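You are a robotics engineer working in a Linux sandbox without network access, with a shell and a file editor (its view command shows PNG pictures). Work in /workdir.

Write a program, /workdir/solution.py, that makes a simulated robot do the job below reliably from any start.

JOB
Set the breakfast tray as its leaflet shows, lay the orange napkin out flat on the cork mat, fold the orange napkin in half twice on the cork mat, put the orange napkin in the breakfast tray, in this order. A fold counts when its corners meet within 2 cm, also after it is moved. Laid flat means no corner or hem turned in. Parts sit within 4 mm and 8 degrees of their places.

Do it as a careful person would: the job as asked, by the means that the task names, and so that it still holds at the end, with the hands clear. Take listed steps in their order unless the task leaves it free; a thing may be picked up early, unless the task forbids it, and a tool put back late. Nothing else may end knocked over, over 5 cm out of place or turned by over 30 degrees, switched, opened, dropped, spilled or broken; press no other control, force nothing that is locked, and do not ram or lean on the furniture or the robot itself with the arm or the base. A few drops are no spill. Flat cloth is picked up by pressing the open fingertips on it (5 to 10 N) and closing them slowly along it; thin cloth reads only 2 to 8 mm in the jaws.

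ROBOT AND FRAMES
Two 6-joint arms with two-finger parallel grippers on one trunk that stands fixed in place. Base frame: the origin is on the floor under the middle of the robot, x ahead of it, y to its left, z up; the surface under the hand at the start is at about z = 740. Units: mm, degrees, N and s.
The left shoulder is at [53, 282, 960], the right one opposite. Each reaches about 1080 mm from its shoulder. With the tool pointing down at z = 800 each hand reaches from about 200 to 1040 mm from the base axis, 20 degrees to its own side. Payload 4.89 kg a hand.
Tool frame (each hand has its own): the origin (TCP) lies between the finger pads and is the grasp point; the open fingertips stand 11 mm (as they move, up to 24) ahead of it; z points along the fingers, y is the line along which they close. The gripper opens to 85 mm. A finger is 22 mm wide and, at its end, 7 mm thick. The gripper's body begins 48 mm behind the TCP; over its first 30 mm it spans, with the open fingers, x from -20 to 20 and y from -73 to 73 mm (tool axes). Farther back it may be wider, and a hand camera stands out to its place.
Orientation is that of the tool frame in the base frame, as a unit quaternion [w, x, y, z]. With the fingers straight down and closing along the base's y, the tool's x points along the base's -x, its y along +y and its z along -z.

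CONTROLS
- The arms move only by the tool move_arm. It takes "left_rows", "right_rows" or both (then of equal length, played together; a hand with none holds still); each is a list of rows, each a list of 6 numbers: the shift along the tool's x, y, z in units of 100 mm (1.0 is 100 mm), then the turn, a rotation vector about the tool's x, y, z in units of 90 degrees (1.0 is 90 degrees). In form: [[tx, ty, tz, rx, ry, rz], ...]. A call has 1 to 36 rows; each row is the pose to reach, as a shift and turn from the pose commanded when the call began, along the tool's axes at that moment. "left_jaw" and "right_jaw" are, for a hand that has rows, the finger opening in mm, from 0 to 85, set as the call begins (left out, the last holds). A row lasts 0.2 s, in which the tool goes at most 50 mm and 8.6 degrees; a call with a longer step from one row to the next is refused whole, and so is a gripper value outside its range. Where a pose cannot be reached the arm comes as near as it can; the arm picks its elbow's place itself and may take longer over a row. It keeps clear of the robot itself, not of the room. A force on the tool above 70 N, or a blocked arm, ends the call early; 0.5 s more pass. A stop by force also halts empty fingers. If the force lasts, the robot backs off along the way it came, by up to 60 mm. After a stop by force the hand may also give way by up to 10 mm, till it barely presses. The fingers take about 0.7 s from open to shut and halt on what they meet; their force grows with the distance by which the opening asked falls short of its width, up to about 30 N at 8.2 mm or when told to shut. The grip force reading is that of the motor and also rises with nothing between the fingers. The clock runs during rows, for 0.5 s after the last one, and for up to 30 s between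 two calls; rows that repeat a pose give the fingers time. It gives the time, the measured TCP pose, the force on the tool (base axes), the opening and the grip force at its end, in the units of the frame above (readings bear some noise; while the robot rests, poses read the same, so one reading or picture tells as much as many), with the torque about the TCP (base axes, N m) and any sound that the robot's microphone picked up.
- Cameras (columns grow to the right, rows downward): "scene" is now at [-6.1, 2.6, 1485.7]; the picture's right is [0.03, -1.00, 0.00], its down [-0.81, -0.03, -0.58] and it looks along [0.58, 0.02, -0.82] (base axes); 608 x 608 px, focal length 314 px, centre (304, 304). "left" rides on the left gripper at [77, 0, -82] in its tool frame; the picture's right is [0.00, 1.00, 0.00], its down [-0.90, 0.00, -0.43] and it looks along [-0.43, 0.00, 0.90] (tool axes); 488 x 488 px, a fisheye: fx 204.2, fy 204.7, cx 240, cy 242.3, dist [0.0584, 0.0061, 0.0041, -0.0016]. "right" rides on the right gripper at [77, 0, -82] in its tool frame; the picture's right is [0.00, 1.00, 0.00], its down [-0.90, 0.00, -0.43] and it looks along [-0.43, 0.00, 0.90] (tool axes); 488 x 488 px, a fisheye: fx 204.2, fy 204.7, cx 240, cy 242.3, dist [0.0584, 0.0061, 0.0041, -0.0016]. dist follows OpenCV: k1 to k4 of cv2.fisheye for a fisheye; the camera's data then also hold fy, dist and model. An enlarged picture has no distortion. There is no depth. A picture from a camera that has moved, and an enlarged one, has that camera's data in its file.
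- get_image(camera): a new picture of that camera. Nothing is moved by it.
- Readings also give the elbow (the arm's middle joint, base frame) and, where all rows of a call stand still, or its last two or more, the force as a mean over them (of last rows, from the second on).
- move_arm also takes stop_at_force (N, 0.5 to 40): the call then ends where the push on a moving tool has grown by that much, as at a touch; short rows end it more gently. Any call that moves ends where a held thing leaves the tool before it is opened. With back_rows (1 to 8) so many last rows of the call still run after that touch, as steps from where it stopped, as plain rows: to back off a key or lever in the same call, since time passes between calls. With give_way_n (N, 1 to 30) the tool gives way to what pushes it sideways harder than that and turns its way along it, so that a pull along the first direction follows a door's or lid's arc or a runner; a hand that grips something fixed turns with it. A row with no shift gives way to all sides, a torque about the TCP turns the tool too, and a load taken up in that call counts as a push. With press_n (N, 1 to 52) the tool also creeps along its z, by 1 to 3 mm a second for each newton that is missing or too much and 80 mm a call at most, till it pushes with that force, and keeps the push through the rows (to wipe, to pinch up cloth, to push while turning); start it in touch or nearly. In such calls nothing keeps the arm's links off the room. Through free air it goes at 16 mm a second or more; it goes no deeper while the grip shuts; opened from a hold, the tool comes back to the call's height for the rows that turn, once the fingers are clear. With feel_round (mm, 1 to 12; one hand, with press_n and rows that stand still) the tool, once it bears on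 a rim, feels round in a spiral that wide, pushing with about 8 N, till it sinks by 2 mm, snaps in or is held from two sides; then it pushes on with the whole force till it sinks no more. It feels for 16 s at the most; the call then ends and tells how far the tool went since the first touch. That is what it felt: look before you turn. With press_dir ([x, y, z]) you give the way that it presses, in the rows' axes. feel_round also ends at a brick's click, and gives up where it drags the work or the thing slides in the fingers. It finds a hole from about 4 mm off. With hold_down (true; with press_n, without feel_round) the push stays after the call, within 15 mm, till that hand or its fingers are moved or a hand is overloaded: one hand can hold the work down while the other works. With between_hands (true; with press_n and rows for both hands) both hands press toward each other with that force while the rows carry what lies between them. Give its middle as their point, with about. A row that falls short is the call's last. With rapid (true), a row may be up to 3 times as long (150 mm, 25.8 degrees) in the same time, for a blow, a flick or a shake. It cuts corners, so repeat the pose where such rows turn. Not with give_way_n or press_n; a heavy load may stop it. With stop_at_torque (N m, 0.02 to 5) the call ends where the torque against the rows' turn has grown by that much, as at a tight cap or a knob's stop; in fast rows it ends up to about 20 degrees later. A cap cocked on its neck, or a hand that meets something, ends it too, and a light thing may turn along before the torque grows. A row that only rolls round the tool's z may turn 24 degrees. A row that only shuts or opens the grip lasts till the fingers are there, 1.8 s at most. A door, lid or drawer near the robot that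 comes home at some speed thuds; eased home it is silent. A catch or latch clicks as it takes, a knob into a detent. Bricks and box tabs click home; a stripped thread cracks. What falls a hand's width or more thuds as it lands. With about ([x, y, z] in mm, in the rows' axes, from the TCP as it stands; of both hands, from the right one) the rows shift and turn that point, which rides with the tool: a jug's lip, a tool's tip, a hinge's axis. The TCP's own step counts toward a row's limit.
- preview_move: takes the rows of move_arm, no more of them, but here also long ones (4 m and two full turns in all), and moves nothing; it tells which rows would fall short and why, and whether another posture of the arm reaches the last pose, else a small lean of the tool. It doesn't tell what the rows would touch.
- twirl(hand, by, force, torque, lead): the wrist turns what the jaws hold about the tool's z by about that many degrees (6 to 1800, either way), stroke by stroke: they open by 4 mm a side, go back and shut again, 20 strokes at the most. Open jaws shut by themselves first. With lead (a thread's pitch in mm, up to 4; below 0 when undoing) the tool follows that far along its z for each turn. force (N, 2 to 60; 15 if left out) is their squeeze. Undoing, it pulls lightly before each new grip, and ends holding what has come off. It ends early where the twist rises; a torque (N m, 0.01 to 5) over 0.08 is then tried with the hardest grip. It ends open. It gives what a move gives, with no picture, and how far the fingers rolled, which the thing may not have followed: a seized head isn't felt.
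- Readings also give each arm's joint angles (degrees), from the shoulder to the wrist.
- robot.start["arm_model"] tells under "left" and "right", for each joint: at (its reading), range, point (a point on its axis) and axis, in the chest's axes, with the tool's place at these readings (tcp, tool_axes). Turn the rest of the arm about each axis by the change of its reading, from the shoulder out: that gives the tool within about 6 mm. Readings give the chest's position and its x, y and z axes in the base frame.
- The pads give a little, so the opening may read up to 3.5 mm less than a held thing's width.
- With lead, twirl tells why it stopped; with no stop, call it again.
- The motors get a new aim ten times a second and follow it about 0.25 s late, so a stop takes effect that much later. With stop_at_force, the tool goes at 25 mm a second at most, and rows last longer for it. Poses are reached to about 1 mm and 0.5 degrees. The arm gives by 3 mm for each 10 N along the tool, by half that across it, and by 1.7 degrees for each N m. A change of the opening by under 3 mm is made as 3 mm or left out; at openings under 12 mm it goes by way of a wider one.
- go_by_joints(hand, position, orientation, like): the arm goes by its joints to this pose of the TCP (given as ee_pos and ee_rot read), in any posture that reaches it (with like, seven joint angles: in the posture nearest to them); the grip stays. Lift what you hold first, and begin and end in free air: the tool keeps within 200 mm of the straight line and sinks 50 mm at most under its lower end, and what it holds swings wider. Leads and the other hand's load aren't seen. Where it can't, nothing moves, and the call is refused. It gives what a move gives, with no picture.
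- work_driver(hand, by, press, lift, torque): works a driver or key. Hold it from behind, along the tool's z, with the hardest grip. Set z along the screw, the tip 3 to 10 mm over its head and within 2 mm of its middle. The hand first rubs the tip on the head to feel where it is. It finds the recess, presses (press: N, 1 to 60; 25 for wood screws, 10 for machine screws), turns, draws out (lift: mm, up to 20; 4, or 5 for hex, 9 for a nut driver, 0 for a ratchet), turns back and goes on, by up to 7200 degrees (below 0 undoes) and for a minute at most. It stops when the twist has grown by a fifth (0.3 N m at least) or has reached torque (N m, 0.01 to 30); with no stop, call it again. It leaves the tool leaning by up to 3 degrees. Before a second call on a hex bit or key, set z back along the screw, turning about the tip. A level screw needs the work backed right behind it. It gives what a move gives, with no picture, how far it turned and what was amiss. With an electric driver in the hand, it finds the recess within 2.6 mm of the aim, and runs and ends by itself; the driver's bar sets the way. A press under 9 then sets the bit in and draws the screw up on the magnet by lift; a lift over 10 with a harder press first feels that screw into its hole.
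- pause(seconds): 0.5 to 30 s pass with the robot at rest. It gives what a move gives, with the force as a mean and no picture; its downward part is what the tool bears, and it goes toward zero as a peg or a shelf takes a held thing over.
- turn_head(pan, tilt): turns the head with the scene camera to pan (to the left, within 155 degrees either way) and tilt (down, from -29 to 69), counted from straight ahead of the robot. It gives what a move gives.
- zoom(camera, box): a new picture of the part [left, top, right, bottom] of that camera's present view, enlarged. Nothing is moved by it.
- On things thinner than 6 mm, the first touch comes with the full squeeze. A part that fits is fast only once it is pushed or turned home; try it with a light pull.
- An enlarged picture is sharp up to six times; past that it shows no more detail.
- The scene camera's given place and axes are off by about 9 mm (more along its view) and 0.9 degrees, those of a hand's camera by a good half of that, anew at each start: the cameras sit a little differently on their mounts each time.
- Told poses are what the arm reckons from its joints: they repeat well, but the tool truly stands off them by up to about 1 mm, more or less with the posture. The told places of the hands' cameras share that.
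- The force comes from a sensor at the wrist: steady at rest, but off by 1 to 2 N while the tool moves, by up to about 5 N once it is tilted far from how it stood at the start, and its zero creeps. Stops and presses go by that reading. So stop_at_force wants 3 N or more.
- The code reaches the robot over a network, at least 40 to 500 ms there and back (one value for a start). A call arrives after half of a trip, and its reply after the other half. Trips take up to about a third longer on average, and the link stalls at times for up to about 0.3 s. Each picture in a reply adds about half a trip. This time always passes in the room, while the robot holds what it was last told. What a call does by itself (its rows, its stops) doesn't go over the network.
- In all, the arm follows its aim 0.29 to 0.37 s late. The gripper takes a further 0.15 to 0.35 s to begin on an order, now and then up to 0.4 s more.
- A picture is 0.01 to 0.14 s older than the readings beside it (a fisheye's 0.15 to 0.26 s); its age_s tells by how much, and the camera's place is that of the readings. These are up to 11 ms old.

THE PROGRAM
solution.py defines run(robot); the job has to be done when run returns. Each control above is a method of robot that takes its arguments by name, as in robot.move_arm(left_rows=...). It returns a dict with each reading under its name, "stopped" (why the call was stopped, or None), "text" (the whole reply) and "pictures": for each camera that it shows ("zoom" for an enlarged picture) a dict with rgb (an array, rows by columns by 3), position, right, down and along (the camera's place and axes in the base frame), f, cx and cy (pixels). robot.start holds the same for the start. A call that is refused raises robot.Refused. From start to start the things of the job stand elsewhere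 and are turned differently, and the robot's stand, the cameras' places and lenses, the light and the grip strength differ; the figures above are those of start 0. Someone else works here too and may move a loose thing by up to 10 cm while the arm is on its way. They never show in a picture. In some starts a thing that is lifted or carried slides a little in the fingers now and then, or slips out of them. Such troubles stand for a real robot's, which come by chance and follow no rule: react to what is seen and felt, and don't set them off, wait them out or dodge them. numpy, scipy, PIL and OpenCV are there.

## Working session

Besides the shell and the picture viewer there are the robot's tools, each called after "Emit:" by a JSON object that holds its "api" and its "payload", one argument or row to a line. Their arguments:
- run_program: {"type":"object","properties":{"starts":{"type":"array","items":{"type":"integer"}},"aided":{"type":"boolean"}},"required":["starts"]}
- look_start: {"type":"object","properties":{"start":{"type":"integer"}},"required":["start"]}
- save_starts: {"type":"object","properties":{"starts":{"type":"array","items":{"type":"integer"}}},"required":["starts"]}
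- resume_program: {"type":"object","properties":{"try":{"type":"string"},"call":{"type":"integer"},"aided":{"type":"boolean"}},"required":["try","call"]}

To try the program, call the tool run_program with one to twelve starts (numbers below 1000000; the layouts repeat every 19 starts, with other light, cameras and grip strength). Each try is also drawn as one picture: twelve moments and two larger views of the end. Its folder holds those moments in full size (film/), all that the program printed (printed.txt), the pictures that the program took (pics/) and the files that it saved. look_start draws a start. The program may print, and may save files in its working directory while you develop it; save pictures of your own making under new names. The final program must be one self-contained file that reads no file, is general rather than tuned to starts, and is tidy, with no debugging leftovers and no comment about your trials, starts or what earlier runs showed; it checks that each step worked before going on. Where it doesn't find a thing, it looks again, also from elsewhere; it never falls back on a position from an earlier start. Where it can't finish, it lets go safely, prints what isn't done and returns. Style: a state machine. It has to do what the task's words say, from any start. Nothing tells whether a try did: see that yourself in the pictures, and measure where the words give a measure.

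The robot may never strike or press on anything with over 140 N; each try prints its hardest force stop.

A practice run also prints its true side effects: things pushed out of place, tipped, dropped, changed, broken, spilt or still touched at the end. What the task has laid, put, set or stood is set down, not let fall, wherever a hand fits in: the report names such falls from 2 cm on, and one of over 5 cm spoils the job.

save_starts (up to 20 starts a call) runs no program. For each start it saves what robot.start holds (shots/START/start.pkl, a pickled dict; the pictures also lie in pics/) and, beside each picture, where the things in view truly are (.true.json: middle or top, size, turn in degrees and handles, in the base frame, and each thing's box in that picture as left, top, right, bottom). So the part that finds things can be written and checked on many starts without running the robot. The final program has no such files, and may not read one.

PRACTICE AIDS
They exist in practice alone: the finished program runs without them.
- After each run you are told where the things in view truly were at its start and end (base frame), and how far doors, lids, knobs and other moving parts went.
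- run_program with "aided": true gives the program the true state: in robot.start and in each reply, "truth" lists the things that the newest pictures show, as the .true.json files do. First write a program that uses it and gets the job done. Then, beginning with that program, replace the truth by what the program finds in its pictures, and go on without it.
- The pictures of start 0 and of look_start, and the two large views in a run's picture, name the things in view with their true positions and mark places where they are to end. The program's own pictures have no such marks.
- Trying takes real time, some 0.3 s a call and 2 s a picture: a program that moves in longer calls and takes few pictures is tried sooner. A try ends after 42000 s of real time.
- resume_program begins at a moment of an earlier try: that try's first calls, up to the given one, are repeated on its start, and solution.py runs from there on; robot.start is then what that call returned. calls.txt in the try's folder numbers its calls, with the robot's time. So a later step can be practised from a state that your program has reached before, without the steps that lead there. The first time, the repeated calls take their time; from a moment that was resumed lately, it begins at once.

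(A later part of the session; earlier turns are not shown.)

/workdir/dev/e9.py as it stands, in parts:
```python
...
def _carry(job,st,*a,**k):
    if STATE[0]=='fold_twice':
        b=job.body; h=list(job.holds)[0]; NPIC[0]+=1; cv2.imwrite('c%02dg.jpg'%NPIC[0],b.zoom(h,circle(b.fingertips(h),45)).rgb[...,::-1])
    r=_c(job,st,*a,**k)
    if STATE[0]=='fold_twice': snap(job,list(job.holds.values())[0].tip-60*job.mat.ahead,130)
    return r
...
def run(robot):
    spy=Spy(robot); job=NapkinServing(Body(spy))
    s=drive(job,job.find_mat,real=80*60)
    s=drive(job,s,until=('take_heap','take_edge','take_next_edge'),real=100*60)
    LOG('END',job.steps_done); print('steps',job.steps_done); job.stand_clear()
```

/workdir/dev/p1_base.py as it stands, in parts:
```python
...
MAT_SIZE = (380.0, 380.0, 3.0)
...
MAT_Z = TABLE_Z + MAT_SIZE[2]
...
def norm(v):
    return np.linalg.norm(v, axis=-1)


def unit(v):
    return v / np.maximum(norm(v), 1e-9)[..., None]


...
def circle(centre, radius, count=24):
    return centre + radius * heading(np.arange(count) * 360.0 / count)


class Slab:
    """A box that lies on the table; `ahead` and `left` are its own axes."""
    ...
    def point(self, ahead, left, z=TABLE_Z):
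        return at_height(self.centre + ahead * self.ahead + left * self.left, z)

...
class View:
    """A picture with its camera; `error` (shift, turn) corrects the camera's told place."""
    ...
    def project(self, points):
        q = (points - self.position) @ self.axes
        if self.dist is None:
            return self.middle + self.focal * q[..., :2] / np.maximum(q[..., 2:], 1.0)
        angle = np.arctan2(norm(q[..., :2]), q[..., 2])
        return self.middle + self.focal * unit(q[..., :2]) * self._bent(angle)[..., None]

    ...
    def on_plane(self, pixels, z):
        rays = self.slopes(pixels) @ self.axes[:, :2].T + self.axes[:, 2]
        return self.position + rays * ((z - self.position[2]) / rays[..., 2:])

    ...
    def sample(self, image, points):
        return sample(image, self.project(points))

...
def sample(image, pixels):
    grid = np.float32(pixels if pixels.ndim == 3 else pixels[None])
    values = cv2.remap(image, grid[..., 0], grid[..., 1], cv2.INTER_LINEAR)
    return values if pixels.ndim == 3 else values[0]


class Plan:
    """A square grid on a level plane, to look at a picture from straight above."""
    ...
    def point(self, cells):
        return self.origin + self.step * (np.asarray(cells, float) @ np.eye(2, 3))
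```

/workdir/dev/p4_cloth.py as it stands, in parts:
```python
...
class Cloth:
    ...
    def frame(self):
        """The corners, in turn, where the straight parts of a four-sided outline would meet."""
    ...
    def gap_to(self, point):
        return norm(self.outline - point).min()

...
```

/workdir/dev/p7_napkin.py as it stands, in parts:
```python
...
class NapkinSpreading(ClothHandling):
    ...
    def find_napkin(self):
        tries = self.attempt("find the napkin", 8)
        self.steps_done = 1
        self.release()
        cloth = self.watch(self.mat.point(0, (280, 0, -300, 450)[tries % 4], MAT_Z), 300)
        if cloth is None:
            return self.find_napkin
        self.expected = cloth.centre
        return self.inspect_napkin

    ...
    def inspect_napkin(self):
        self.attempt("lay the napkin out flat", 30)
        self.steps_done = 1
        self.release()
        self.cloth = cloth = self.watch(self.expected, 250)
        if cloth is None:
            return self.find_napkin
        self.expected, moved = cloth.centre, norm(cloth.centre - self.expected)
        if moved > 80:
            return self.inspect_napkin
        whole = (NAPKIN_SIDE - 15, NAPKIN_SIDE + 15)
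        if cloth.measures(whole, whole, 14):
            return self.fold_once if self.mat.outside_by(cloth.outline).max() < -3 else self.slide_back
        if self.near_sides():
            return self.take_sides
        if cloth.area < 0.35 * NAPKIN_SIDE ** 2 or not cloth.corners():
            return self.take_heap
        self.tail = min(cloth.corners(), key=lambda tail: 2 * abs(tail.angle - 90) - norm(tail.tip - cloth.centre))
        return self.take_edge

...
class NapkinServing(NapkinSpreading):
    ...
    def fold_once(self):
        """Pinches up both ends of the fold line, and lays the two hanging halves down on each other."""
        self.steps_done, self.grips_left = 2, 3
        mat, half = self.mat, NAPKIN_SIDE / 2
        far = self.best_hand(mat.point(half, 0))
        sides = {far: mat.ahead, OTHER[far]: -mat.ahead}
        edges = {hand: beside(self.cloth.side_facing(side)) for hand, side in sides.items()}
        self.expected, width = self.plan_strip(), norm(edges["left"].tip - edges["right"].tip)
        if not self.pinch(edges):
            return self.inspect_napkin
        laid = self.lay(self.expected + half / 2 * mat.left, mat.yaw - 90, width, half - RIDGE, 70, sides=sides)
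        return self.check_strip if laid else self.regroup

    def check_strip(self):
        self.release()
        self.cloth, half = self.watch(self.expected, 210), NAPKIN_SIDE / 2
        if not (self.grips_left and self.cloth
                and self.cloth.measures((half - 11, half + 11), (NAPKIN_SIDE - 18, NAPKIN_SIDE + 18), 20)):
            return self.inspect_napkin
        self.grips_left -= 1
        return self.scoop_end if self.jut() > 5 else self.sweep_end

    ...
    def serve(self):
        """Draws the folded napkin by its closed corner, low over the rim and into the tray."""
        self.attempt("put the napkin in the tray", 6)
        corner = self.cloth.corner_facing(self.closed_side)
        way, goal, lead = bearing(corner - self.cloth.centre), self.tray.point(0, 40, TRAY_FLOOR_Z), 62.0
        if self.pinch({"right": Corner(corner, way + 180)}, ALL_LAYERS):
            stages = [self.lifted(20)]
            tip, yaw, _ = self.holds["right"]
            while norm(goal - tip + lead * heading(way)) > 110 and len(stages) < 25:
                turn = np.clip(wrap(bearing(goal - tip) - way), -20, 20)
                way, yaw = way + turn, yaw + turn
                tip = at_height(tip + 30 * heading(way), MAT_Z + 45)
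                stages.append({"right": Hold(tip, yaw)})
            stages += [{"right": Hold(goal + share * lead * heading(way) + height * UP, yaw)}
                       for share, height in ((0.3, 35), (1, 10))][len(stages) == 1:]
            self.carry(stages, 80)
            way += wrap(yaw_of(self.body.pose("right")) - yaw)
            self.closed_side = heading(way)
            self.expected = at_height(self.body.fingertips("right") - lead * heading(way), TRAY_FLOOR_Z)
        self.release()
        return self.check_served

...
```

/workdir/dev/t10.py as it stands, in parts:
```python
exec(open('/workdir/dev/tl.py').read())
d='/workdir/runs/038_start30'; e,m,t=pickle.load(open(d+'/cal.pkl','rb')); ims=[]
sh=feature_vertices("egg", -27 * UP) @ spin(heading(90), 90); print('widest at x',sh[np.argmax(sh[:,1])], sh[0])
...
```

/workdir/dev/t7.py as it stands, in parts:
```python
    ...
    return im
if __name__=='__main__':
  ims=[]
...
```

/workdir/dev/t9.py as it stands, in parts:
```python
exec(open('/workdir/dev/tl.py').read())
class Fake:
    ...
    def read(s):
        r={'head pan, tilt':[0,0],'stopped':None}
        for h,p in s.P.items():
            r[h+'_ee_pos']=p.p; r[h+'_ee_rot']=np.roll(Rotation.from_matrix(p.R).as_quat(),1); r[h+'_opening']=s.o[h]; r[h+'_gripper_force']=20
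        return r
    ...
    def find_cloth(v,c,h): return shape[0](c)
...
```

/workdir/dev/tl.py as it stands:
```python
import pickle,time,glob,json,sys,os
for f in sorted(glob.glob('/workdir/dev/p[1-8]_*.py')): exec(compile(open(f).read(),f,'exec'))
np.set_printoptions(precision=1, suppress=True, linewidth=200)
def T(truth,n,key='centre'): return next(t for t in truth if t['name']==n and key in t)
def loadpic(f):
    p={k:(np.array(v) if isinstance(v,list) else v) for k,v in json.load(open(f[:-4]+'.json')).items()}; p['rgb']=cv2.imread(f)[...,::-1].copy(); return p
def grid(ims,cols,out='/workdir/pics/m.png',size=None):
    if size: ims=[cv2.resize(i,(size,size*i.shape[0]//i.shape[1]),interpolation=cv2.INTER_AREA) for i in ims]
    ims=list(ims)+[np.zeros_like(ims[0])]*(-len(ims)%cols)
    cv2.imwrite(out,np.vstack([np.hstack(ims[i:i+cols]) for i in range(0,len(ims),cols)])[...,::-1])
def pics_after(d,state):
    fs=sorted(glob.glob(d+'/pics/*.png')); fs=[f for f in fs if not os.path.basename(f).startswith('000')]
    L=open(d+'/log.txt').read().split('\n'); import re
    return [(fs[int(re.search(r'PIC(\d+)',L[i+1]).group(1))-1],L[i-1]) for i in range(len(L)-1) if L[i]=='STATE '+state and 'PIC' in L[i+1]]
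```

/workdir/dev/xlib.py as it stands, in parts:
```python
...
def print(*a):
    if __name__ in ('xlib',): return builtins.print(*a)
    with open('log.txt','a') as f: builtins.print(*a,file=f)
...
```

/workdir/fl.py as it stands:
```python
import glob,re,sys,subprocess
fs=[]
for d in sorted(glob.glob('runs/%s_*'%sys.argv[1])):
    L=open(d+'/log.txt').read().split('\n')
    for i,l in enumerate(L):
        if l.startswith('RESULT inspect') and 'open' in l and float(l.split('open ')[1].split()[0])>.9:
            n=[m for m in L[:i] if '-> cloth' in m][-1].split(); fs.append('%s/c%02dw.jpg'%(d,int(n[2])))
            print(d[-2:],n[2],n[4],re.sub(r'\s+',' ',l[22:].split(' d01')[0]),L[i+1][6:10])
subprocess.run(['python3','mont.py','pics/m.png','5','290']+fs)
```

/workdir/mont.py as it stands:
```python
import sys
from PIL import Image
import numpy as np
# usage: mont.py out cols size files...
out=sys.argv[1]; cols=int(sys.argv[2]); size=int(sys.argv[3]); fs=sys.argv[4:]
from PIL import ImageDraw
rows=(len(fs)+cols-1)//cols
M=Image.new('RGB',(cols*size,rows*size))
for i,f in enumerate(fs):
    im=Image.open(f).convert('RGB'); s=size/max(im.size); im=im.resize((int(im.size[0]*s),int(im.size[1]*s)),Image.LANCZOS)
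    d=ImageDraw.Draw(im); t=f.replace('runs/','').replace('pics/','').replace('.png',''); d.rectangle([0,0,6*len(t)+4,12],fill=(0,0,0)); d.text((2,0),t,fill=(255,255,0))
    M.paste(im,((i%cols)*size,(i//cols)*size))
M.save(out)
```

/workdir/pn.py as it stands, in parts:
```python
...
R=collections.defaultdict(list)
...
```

View /workdir/pics/m.png

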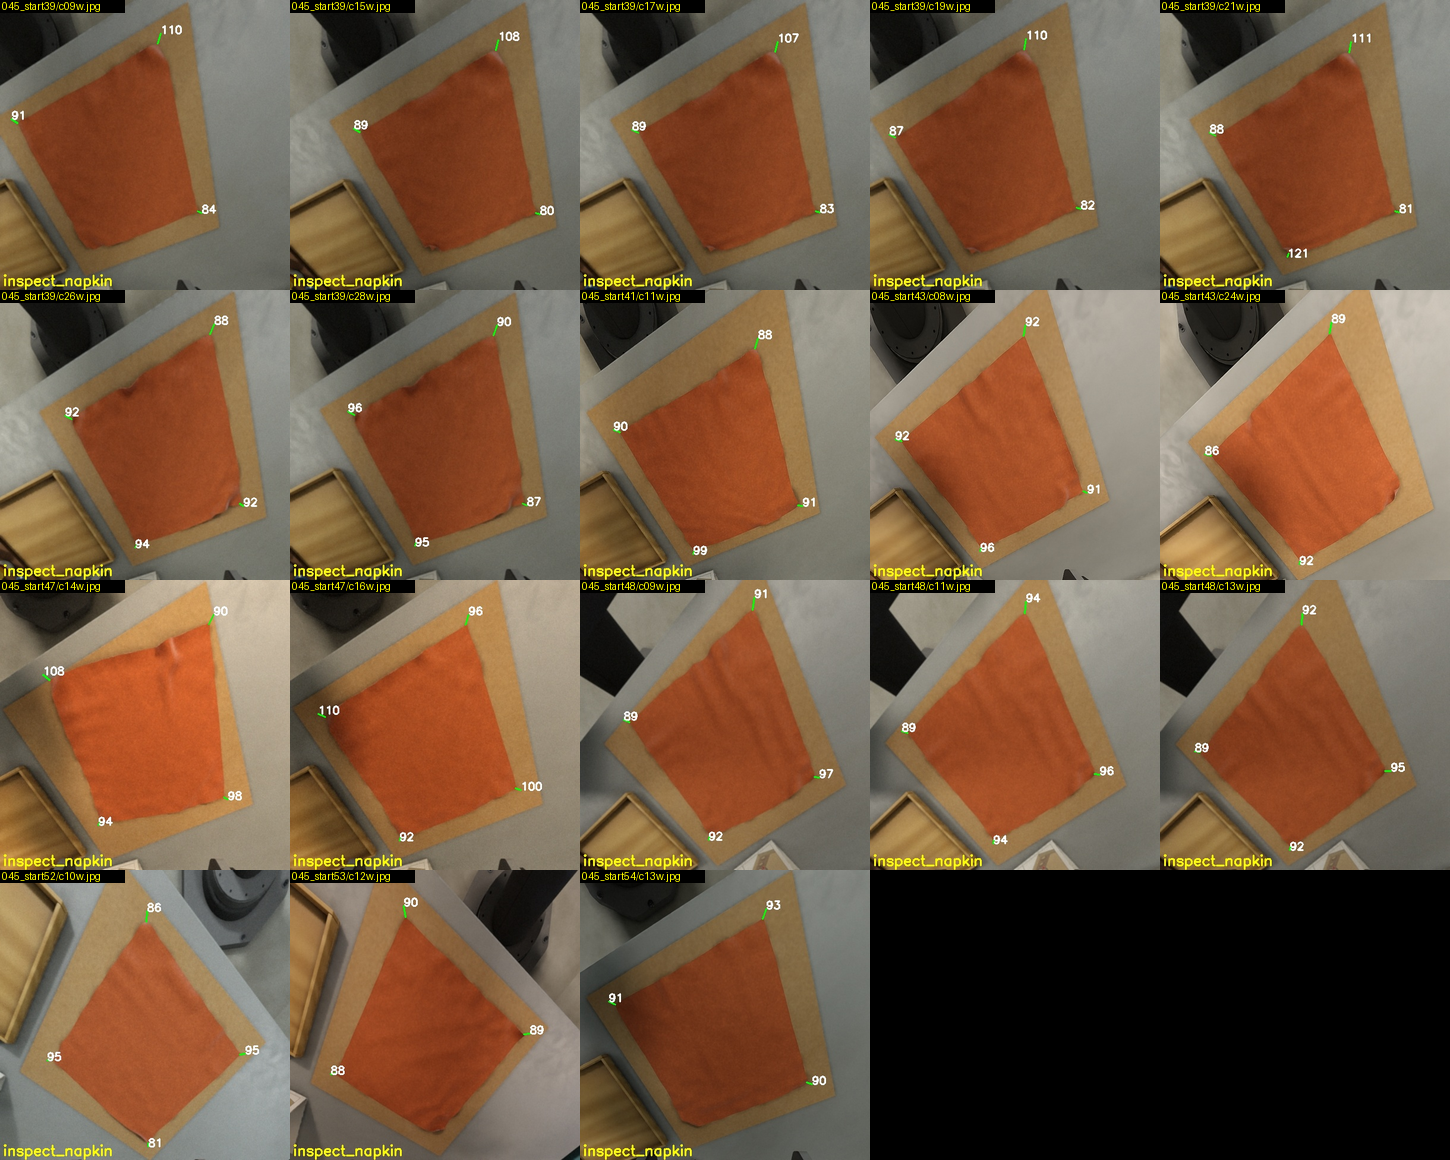

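```bash
cd /workdir; cat > dev/t12.py <<'P'
exec(open('/workdir/dev/tl.py').read())
import re
def cloth_pics(run,state):
    for d in sorted(glob.glob('/workdir/runs/%s_*'%run)):
        if not os.path.exists(d+'/cal.pkl'): continue
        L=open(d+'/log.txt').read().split('\n'); e,m,t=pickle.load(open(d+'/cal.pkl','rb'))
        fs=[f for f in sorted(glob.glob(d+'/pics/*.png')) if not os.path.basename(f).startswith('000')]; st=''; nap=None; op=0
        for i,l in enumerate(L):
            if l.startswith('STATE'): st=l.split()[1]
            elif l.startswith('     nap'): nap=np.array(json.loads(l[9:l.rindex(']')+1]),float); op=float(l.split()[-2])
            elif 'PIC' in l: k=int(re.search(r'PIC(\d+)',l).group(1)); cam=re.search(r'camera=(\w+)',l).group(1); n=int(l[3:].split()[0])
            elif '-> cloth' in l and st in state:
                f=glob.glob(d+'/pics/%03d_zoom.png'%(n+1))
                if f: yield d[-2:]+':'+l.split()[2],View(loadpic(f[0]),e[cam]),Slab(MAT_SIZE,*m),nap,op,st
if __name__=='__main__' and sys.argv[0].endswith('t12.py'):
  ims=[]
  for name,v,mat,nap,op,st in cloth_pics('045',['inspect_napkin']):
    if op<.9: continue
    cl=find_cloth(v,mat.point(0,0,MAT_Z),325); f=cl.frame(); g=[cl.gap_to(p) for p in f]; c=f[np.argmax(g)]
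    P=Plan(c+20*unit(cl.centre-c),48,.4); im=v.sample(v.rgb,P.points).copy(); px=lambda p:tuple(np.int32((p-P.origin)[:2]/.4).tolist())
    for p in cl.outline[::4]: cv2.circle(im,px(p),1,(255,255,255),-1)
    cv2.circle(im,px(c),3,(0,0,255),-1)
    for p in nap: cv2.circle(im,px(v.on_plane(v.project(p),MAT_Z)),3,(0,255,0),-1)
    cv2.putText(im,name+' %d z%d'%(max(g),nap[np.argmin(norm(nap-c))][2]-744),(3,15),0,.5,(0,0,0),2); ims.append(im)
  grid(ims,6)
P
python3 dev/t12.py
```

```text
(no output)
```

View /workdir/pics/m.png

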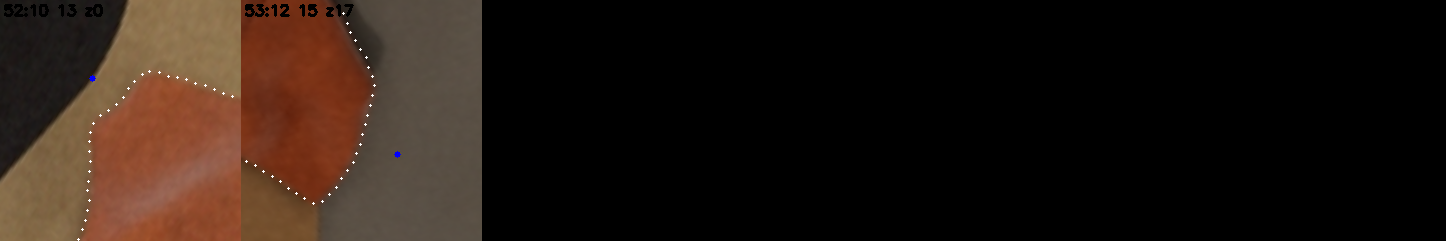

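```bash
cd /workdir; ls runs/045_start39/pics/*.png | wc -l; grep -c PIC runs/045_start39/log.txt; sed -i "s|f=glob.glob(d+'/pics/%03d_zoom.png'%(n+1))|f=fs[k-1:k]|" dev/t12.py; python3 dev/t12.py
```

```text
78
75
```

View /workdir/pics/m.png

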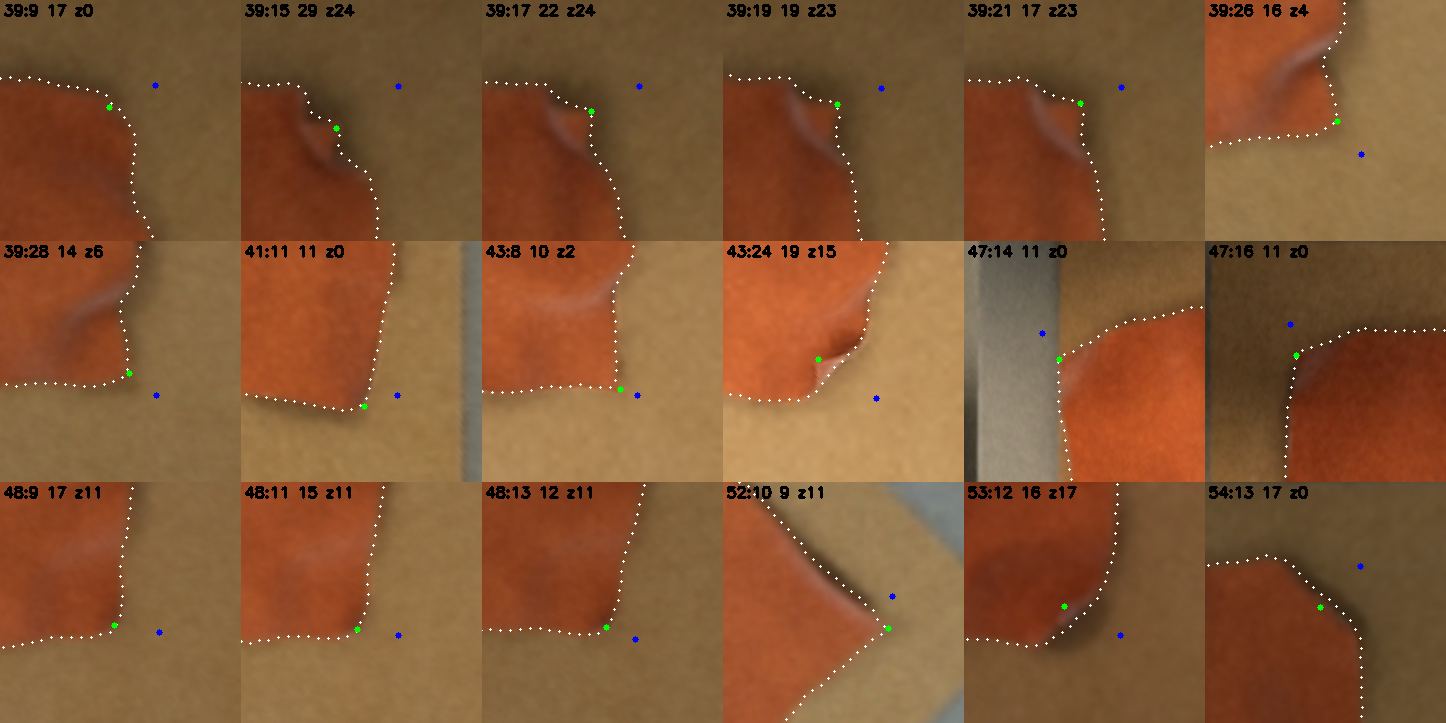

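```bash
cd /workdir; cat > cr.py <<'P'
import glob,re,sys,json,numpy as np,collections
for d in sorted(sum([glob.glob('runs/%s_*'%r) for r in sys.argv[1:]],[])):
    L=open(d+'/log.txt').read().split('\n'); st=''; nap=None; o=[]
    for i,l in enumerate(L):
        if l.startswith('STATE'): st=l.split()[1]; nap0=nap
        elif l.startswith('     nap'): nap=np.array(json.loads(l[9:l.rindex(']')+1]))
        elif '-> cloth' in l: area=l.split()[4]
        elif l.startswith('RESULT inspect') and 'open' in l and float(l.split('open ')[1].split()[0])>.9:
            c=nap.mean(0); o.append('[z%s r%s]'%(''.join('%d,'%v for v in nap[:,2]-744),''.join('%d,'%v for v in 207-np.linalg.norm((nap-c)[:,:2],axis=1))))
        elif 'move_arm' in l and 'jaw=0.0' in l and nap is not None and st.startswith('take'):
            n1=np.array(json.loads(L[i+1][9:L[i+1].rindex(']')+1])) if L[i+1].startswith('     nap') else nap
            for h,p in re.findall(r'\| (.) (\[.*?\]) o',l):
                p=np.array(json.loads(p)); d0=np.linalg.norm((nap0-p)[:,:2],axis=1); d1=np.linalg.norm((n1-p)[:,:2],axis=1)
                o.append(st[5].upper()+(area[1:4] if st[5]=='e' else '')+''.join('(c%d:%d>%d)'%(k,d0[k],d1[k]) for k in range(4) if d0[k]<52))
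    if o: print(d[-2:],' '.join(o))
P
python3 cr.py 045
```

```text
38 H(c0:41>51) E.30 H(c2:11>9)(c3:30>33) E.40(c1:7>2) E.27 H E.20(c1:28>16) E.27(c3:42>43) E.38 N(c3:30>34) N(c3:40>26) S S(c3:47>32) E.54
39 H(c0:43>46) E.28(c0:31>31) E.32 N S S [z0,0,11,0, r3,10,0,12,] S S E.48(c3:29>28) N(c0:51>49) S S [z0,0,12,24, r4,14,5,25,] S S [z0,0,13,24, r3,13,4,19,] S S [z0,0,13,23, r3,13,3,18,] S S [z0,0,13,23, r3,12,3,17,] S S E.44(c0:23>6)(c3:47>44) S S [z9,4,0,10, r5,11,1,15,] S S [z9,6,0,10, r5,9,2,14,] S S
41 H(c0:39>57) E.28(c1:23>16) E.31 E.26 E.39(c3:39>38) N S(c3:48>29) S [z0,0,2,0, r1,6,1,9,] E.29 S S(c3:50>33) E.40 N(c2:43>43)
43 H(c0:41>41)(c2:51>43) E.29 E.49 S S(c1:49>28) [z0,2,0,2, r3,3,2,0,] H E.49 N S S S S [z3,3,0,15, r3,10,0,23,] S S E.45
47 H(c0:20>17)(c2:49>22) E.41(c3:49>43) N(c1:26>26) N(c1:13>10) N S S E.61(c1:51>41) S S(c0:48>30) [z0,0,5,4, r7,12,9,2,] S S [z0,0,2,4, r2,7,4,3,] H
48 H(c0:25>21) E.25(c3:36>26) E.49(c2:48>50) S S(c2:50>39) [z3,3,0,11, r8,10,4,9,] S S [z0,3,0,11, r5,7,2,9,] S S [z0,3,0,11, r4,7,0,9,]
52 H(c0:36>24)(c2:33>12) E.31(c0:21>5) E.45(c3:42>36) N(c2:31>32) S S(c1:48>30) S S [z0,0,0,11, r2,5,4,2,] H E.35 E.37 N(c1:48>52) N E.38(c1:44>35)
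53 H(c0:44>45) E.25 E.44(c2:26>32) S S(c3:47>40) E.41 N(c3:30>13) S S [z12,4,0,17, r2,13,-2,27,] S S E.38 N S S E.41
54 H(c0:33>32)(c2:17>18) E.34 E.49 N N(c3:14>18) E.21(c2:14>15)(c3:27>19) E.41 N S S [z0,0,0,0, r1,12,3,7,] S S E.52(c1:29>30) E.54(c1:31>30) E.53(c1:42>42)
```

```bash
cd /workdir; cat > f2.py <<'P'
import glob,re,sys,json,pickle,numpy as np,subprocess
fs=[]
for d in sorted(glob.glob('runs/%s_*'%sys.argv[1])):
    L=open(d+'/log.txt').read().split('\n'); st=''; nap=None
    if not any('STATE fold_twice' in l for l in L): continue
    m=pickle.load(open(d+'/cal.pkl','rb'))[1]; a=np.radians(m[2]); R=np.array([[np.cos(a),np.sin(a),0],[-np.sin(a),np.cos(a),0],[0,0,1]]); order=None
    def show(tag):
        c=(nap-[m[0],m[1],744])@R.T; c=c[order]; D=np.linalg.norm(c[:,None]-c[None],axis=2).max(); D2=np.linalg.norm((c[:,None]-c[None])[...,:2],axis=2).max()
        print(d[-2:],tag.ljust(11),*['(%d,%d,%d)'%tuple(np.round(p-([c[0,0],c[0,1],0] if i else 0))) for i,p in enumerate(c)],'max %.0f/%.0f'%(D,D2) if D<99 else '')
    for i,l in enumerate(L+['STATE end']):
        if l.startswith('STATE'):
            if st in('check_strip','fold_twice','check_served') or (len(sys.argv)>2 and st in('scoop_end','sweep_end')): show(st)
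            st=l.split()[1]
            if st=='fold_once':
                c=(nap-[m[0],m[1],744])@R.T; order=[np.argmax(c[:,0]*p+c[:,1]*q) for p,q in ((1,-1),(1,1),(-1,1),(-1,-1))]
        elif l.startswith('     nap'): nap=np.array(json.loads(l[9:l.rindex(']')+1]))+.5
        elif '-> cloth' in l and st in('check_strip','fold_twice','check_served'):
            n=int(l.split()[2]); fs+=sum([glob.glob('%s/c%02d?.jpg'%(d,k)) for k in ({'check_strip':[n],'fold_twice':[n-2,n-1,n,n+1],'check_served':[n]}[st])],[])
subprocess.run(['python3','mont.py','pics/m.png','6','250']+fs)
P
python3 f2.py 045 1
```

```text
43 check_strip (51,94,0) (-1,1,6) (-295,2,-8) (-294,-4,-12) 
43 scoop_end   (51,94,0) (-1,1,6) (-272,2,24) (-288,-8,12) 
43 fold_twice  (51,94,0) (1,1,2) (5,-10,2) (3,-11,4) max 13/12
43 check_served (-49,-250,4) (0,0,6) (18,-8,6) (20,-10,8) max 23/22
47 check_strip (46,95,6) (2,-3,10) (-290,-2,8) (-293,-11,2) 
47 scoop_end   (46,95,6) (2,-3,10) (-286,-15,6) (-285,-25,0) 
47 fold_twice  (46,96,2) (2,-2,6) (15,-11,0) (-11,-5,2) max 27/27
48 check_strip (148,92,2) (-11,-4,12) (-294,4,2) (-295,1,0) 
48 sweep_end   (147,92,2) (-12,-4,12) (-272,-19,26) (-284,-18,2) 
48 fold_twice  (147,92,2) (-11,-4,12) (-1,-13,12) (-18,-5,22) max 27/19
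48 check_served (97,-250,6) (-7,-7,14) (3,-11,14) (-17,-7,12) max 20/20
48 check_served (94,-267,6) (-8,-5,14) (1,-10,14) (-18,-3,12) max 20/20
52 check_strip (45,95,4) (-2,1,16) (-293,2,-4) (-286,-13,-2) 
52 scoop_end   (45,95,4) (-2,1,16) (-290,-12,6) (-284,-21,0) 
52 fold_twice  (45,95,0) (4,4,2) (23,1,2) (8,-5,2) max 23/23
```

View /workdir/pics/m.png

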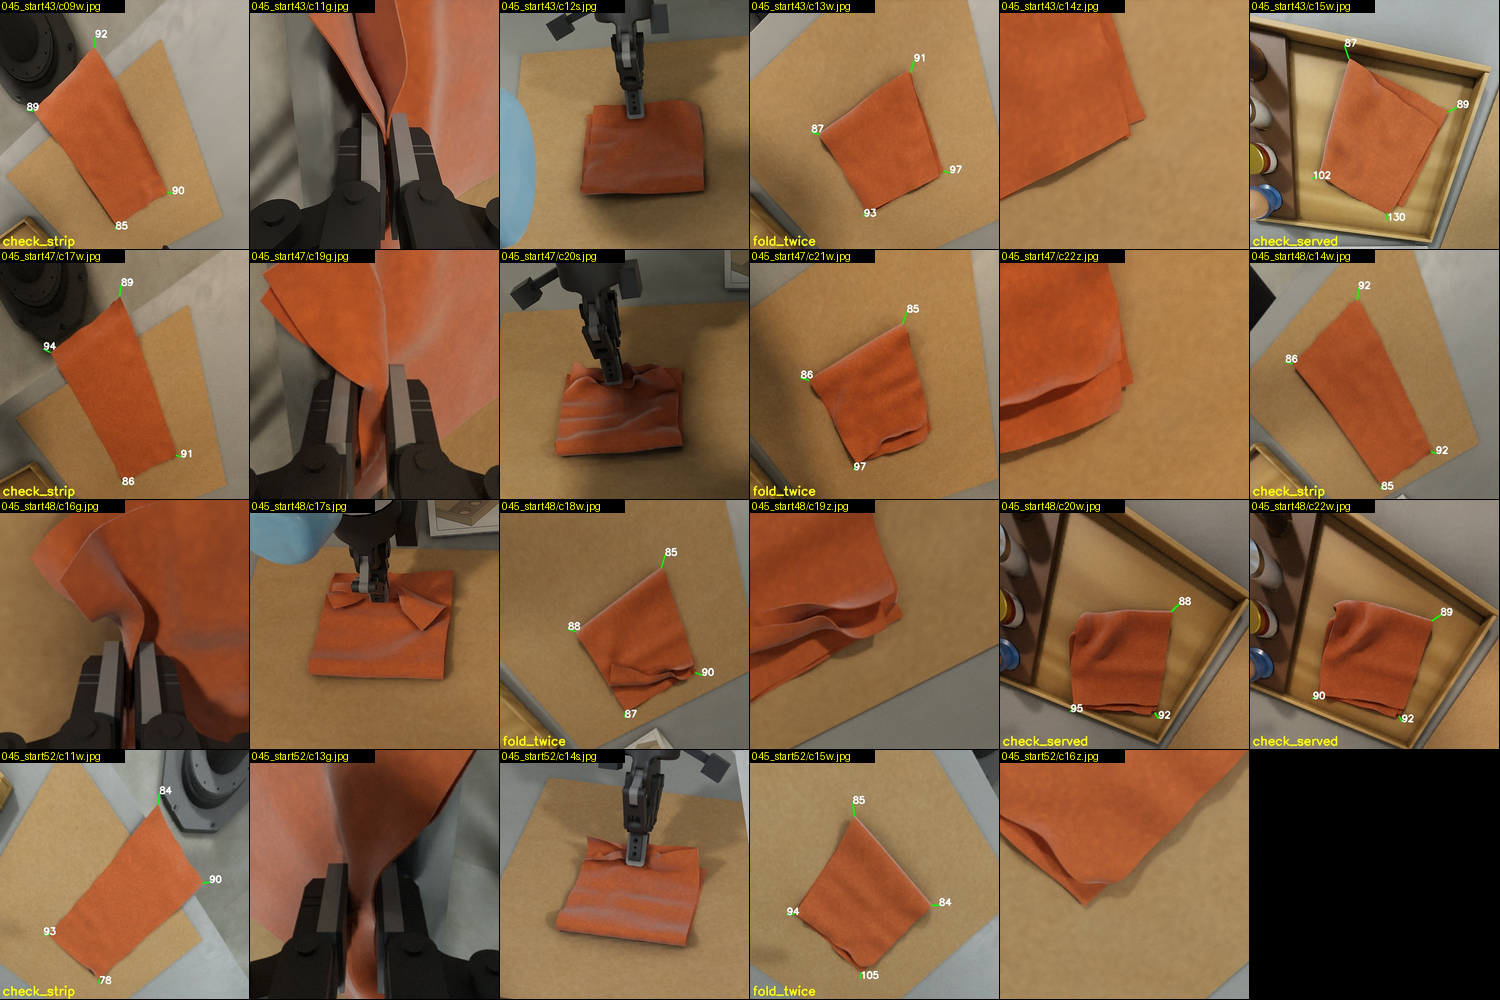

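```bash
cd /workdir; for s in 43 47 52; do ./st 045_start$s scoop_end | cut -c1-170; done; ./st 045_start43 serve | cut -c1-170; python3 mont.py pics/m.png 3 450 runs/045_start43/c11g.jpg runs/045_start47/c19g.jpg runs/045_start52/c13g.jpg runs/045_start43/c15w.jpg runs/045_start47/c20s.jpg runs/045_start52/c14s.jpg
```

```text
STATE scoop_end
 [217 431.5s] r=15 r_jaw=44.0 l=15 l_jaw=44.0 | l [458,61,813] o44.4 g0.2 | r [417,-658,1120] o44.0 g0.1 
 [218 434.7s] l=12 | l [487,61,773] o44.4 g0.0 
 nap [[479,121,763],[470,111,743],[763,120,744],[762,121,749]] 0.48 764.0
 [219 436.3s] l=1 l_jaw=0.0 | l [487,61,773] o2.0 g36.8 
 nap [[491,121,768],[475,111,755],[763,120,744],[762,121,749]] 0.47 770.0
STATE scoop_end
 [303 734.4s] r=15 r_jaw=44.0 l=15 l_jaw=44.0 | l [558,105,812] o44.5 g0.1 | r [441,-617,1120] o44.5 g0.1 
 [304 737.8s] l=12 | l [588,105,774] o44.5 g0.1 
 nap [[858,170,750],[569,156,745],[570,165,745],[860,167,754]] 0.49 762.0
 [305 739.6s] l=1 l_jaw=0.0 | l [588,105,774] o9.6 g29.4 
 nap [[858,170,750],[573,144,744],[572,154,750],[860,167,754]] 0.47 772.0
STATE scoop_end
 [238 504.1s] l=13 l_jaw=44.0 r=13 r_jaw=44.0 | l [440,218,1119] o44.5 g0.1 | r [505,-283,814] o43.9 g0.0 
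 [239 507.3s] r=12 | r [526,-304,772] o43.9 g0.1 
 nap [[762,-451,748],[552,-259,750],[555,-248,745],[761,-449,759]] 0.48 762.0
 [240 509.1s] r=1 r_jaw=0.0 | r [526,-304,772] o9.2 g30.5 
 nap [[762,-451,748],[546,-266,743],[548,-255,750],[761,-449,759]] 0.47 773.0
STATE serve
 [233 462.9s] l=15 l_jaw=48.0 r=15 r_jaw=48.0 | l [483,496,1120] o47.9 g0.1 | r [628,-10,810] o47.9 g0.0 
 [234 464.1s] r=2 | r [628,-11,769] o47.9 g0.2 
 [235 465.5s] press_n=7.0 r=3 | r [629,-10,765] o48.8 g2.0 
 [236 466.9s] press_n=7.0 r=3 r_jaw=32.0 | r [635,-5,767] o32.5 g1.3 
 nap [[768,110,746],[765,109,748],[763,120,744],[764,121,745]] 0.25 759.0
 [237 468.9s] press_n=7.0 r=3 r_jaw=16.0 | r [640,0,768] o14.8 g0.7 
 [238 470.3s] r=3 r_jaw=0.0 | r [646,5,768] o2.0 g34.8 
 [239 478.0s] r=34 | r [760,-378,775] o2.0 g34.8 
 nap [[682,-235,750],[684,-237,752],[664,-225,747],[663,-226,749]] 0.26 772.0
 [240 480.4s] r=2 r_jaw=52.0 | r [760,-378,775] o52.0 g0.0 
 nap [[681,-233,750],[683,-235,752],[663,-225,747],[662,-225,749]] 0.26 771.0
 [241 481.8s] r=3 | r [760,-378,830] o52.0 g0.2 
 nap [[681,-233,750],[683,-235,752],[663,-225,747],[663,-225,749]] 0.27 767.0
```

View /workdir/pics/m.png

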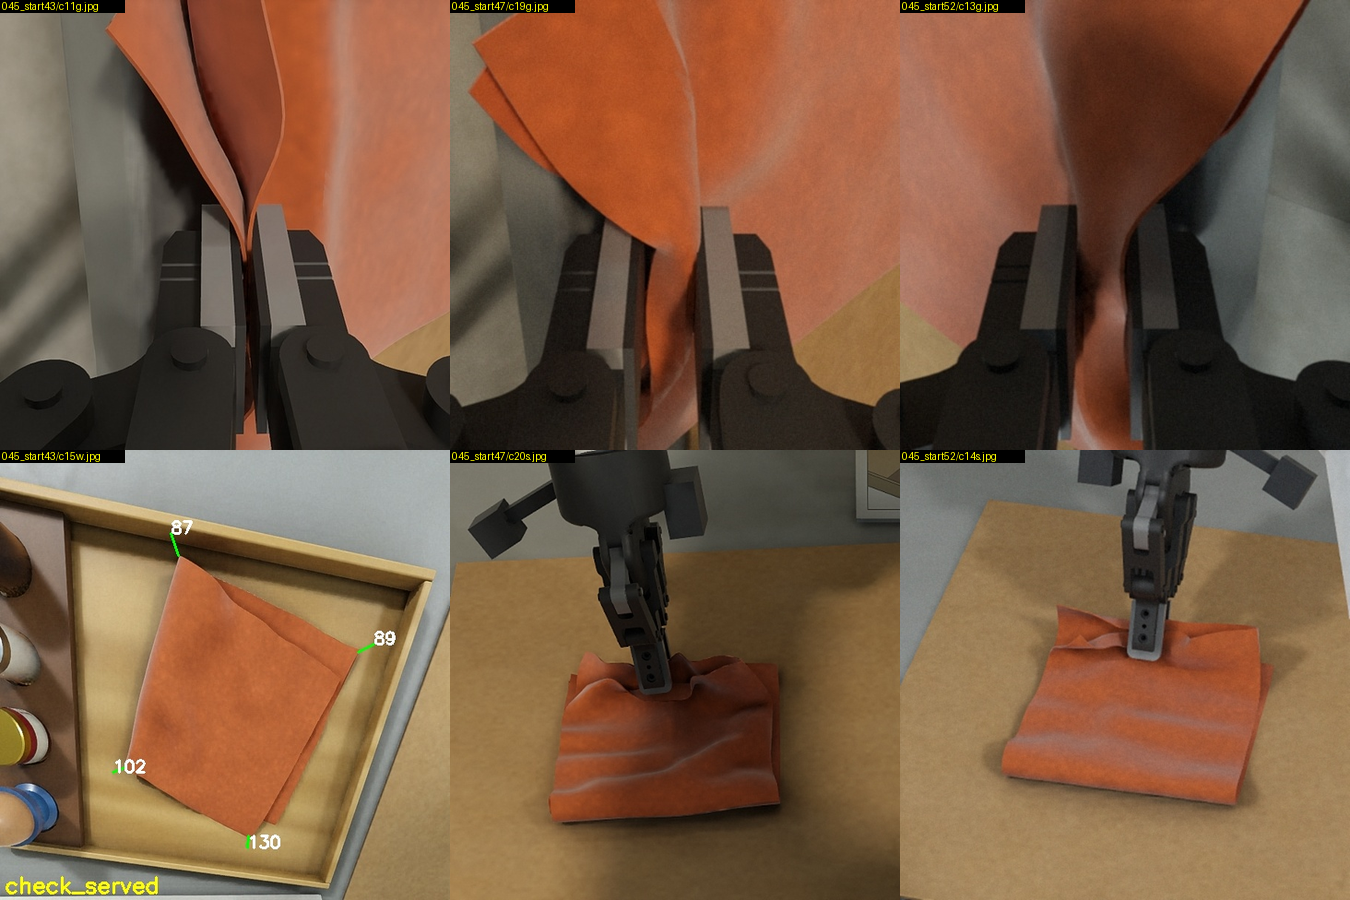

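```bash
cd /workdir; for s in 49 55; do grep -n -B12 -A12 "left the" runs/045_start$s/log.txt | cut -c1-190 | sed 's/move_arm //'; echo; done; sed -n '/STATE tell_salt/,$p' runs/045_start40/log.txt | grep -v zoom | head -30 | cut -c1-200; grep -c "left the" runs/0{36,37,38,40,45}_*/log.txt | grep -v ':0'| tr '\n' ' '
```

```text
205-  [142 209.9s r408] zoom camera=right PIC42
206-    -> find_things [('pot', [628.0, -119.2, 740.0]), ('pot', [633.1, -56.5, 740.0])]
207-  [143 213.4s r413] r_rows=8 r_jaw=46.0 | r [632.8, -56.7, 861.3] o46.1 g0.1 F[0.3, 0.0, -0.3]
208-  [144 213.4s r414] zoom camera=right PIC43
209-    -> find_things [('pot', [633.3, -56.1, 740.0])]
210-    -> triangulate [633.  -56.4 796.7]
211-  [145 214.8s r415] r_rows=1 | r [632.9, -56.2, 828.8] o46.1 g0.0 F[0.2, 0.0, -0.6]
212-  [146 217.5s r419] stop_at_force=5 r_rows=10 | r [632.9, -56.2, 789.3] o46.1 g0.0 F[0.2, -0.1, 0.1]
213-  [147 218.9s r421] r_rows=1 r_jaw=22.0 | r [632.9, -56.1, 789.3] o32.4 g26.9 F[-0.3, -0.3, -0.1]
214-STATE carry_part
215-  [148 220.3s r424] r_rows=3 | r [632.5, -56.3, 828.2] o32.4 g26.9 F[-0.2, 0.0, -1.7]
216-  [149 222.1s r427] r_rows=15 | r [749.0, -143.3, 829.1] o22.1 g0.0 F[-0.1, 0.2, -0.1]
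217:     TEXT stopped in row 6 (right hand): the held thing left the tool; the commanded pose is now the measured one
218-STATE start_over
219-  [150 223.5s r429] r_rows=1 r_jaw=46.0 | r [749.0, -143.3, 829.1] o46.1 g0.0 F[0.0, -0.1, -0.1]
220-     TEXT heard: thud
221-  [151 225.1s r430] r_rows=4 | r [749.1, -143.1, 879.8] o46.1 g0.0 F[0.4, 0.0, -0.7]
222-STATE search_parts
223-  [152 228.1s r434] r_rows=8 r_jaw=85.0 | r [846.4, -208.7, 1019.8] o84.7 g0.1 F[-0.3, -0.2, -0.5]
224-  [153 228.1s r435] zoom camera=right PIC44
225-    -> find_things []
226-  [154 228.1s r437] zoom camera=right PIC45
227-    -> find_things [('pot', [628.2, -119.8, 740.0])]
228-  [155 228.1s r439] zoom camera=right PIC46
229-    -> find_things []

147-  [96 155.1s r261] r_rows=10 r_jaw=85.0 | r [634.2, -159.5, 880.3] o85.2 g0.2 F[-0.1, 0.2, -0.3]
148-  [97 155.1s r263] zoom camera=right PIC37
149-    -> find_things [('pot', [557.4, -159.1, 740.0])]
150-  [98 158.5s r266] r_rows=6 r_jaw=46.0 | r [557.0, -158.8, 860.9] o46.0 g0.0 F[0.0, 0.1, -0.3]
151-  [99 158.5s r268] zoom camera=right PIC38
152-    -> find_things [('pot', [558.2, -158.3, 740.0])]
153-    -> triangulate [ 557.4 -158.7  797.5]
154-  [100 160.3s r270] r_rows=1 | r [557.7, -159.0, 829.7] o46.0 g0.1 F[0.2, 0.0, -0.1]
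155-  [101 163.2s r273] stop_at_force=5 r_rows=10 | r [557.5, -158.3, 789.9] o46.0 g0.0 F[0.1, 0.0, -0.2]
156-  [102 164.6s r275] r_rows=1 r_jaw=22.0 | r [557.5, -158.2, 789.8] o32.5 g19.0 F[0.1, 0.3, 0.3]
157-STATE carry_part
158-  [103 166.3s r278] r_rows=3 | r [557.3, -158.4, 828.7] o22.0 g0.0 F[0.1, 0.7, -0.5]
159:     TEXT stopped in row 3 (right hand): the held thing left the tool; the commanded pose is now the measured one
160-STATE start_over
161-  [104 167.9s r280] r_rows=1 r_jaw=46.0 | r [557.2, -158.4, 828.6] o46.0 g0.1 F[-0.1, 0.6, -0.4]
162-  [105 169.6s r283] r_rows=4 | r [556.8, -158.6, 880.1] o46.0 g0.0 F[0.3, 0.1, -0.4]
163-STATE search_parts
164-  [106 173.1s r286] r_rows=10 r_jaw=85.0 | r [665.2, -389.1, 980.1] o85.2 g0.1 F[-0.1, 0.7, -0.7]
165-  [107 173.1s r288] zoom camera=right PIC39
166-    -> find_things [('pot', [527.0, -219.4, 740.0])]
167-  [108 173.1s r289] zoom camera=right PIC40
168-    -> find_things []
169-  [109 173.1s r291] zoom camera=right PIC41
170-    -> find_things []
171-  [110 173.1s r293] zoom camera=right PIC42

STATE tell_salt
  [86 125.0s r226] move_arm r_rows=9 r_jaw=85.0 | r [619.8, -598.4, 880.1] o85.3 g0.1 F[0.9, 0.6, 0.1]
    -> paleness 0.6841444969177246
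  [88 127.8s r230] move_arm r_rows=9 r_jaw=85.0 | r [496.1, -381.9, 880.5] o85.3 g0.0 F[0.6, 0.7, 0.4]
    -> paleness 0.6476701498031616
STATE search_parts
  [90 130.8s r235] move_arm r_rows=10 r_jaw=85.0 | r [644.7, -408.8, 1020.6] o85.3 g0.1 F[0.4, 0.4, -0.4]
    -> find_things []
    -> find_things []
    -> find_things []
    -> find_things []
    -> find_things []
    -> find_things [('jar', [664.2, -530.9, 740.0])]
    -> find_things []
    -> find_things []
    -> find_things [('jar', [664.3, -530.7, 740.0])]
STATE choose_part
STATE search_parts
  [100 137.8s r253] move_arm r_rows=8 r_jaw=85.0 | r [565.9, -489.6, 980.6] o85.3 g0.0 F[0.7, 0.7, -0.2]
    -> find_things [('pot', [406.6, -242.3, 740.0])]
    -> find_things []
    -> find_things []
    -> find_things []
    -> find_things []
    -> find_things [('jar', [666.1, -528.8, 740.0])]
    -> find_things []
    -> find_things []
    -> find_things []
STATE choose_part
STATE search_parts
runs/038_start20/log.txt:1 runs/038_start29/log.txt:2 runs/040_start10/log.txt:1 runs/040_start14/log.txt:2 runs/040_start16/log.txt:1 runs/040_start17/log.txt:1 runs/040_start18/log.txt:1 runs/040_start30/log.txt:2 runs/040_start9/log.txt:1 runs/045_start38/log.txt:3 runs/045_start39/log.txt:2 runs/045_start41/log.txt:2 runs/045_start43/log.txt:1 runs/045_start47/log.txt:1 runs/045_start48/log.txt:1 runs/045_start49/log.txt:1 runs/045_start52/log.txt:1 runs/045_start53/log.txt:3 runs/045_start54/log.txt:1 runs/045_start55/log.txt:1 
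```

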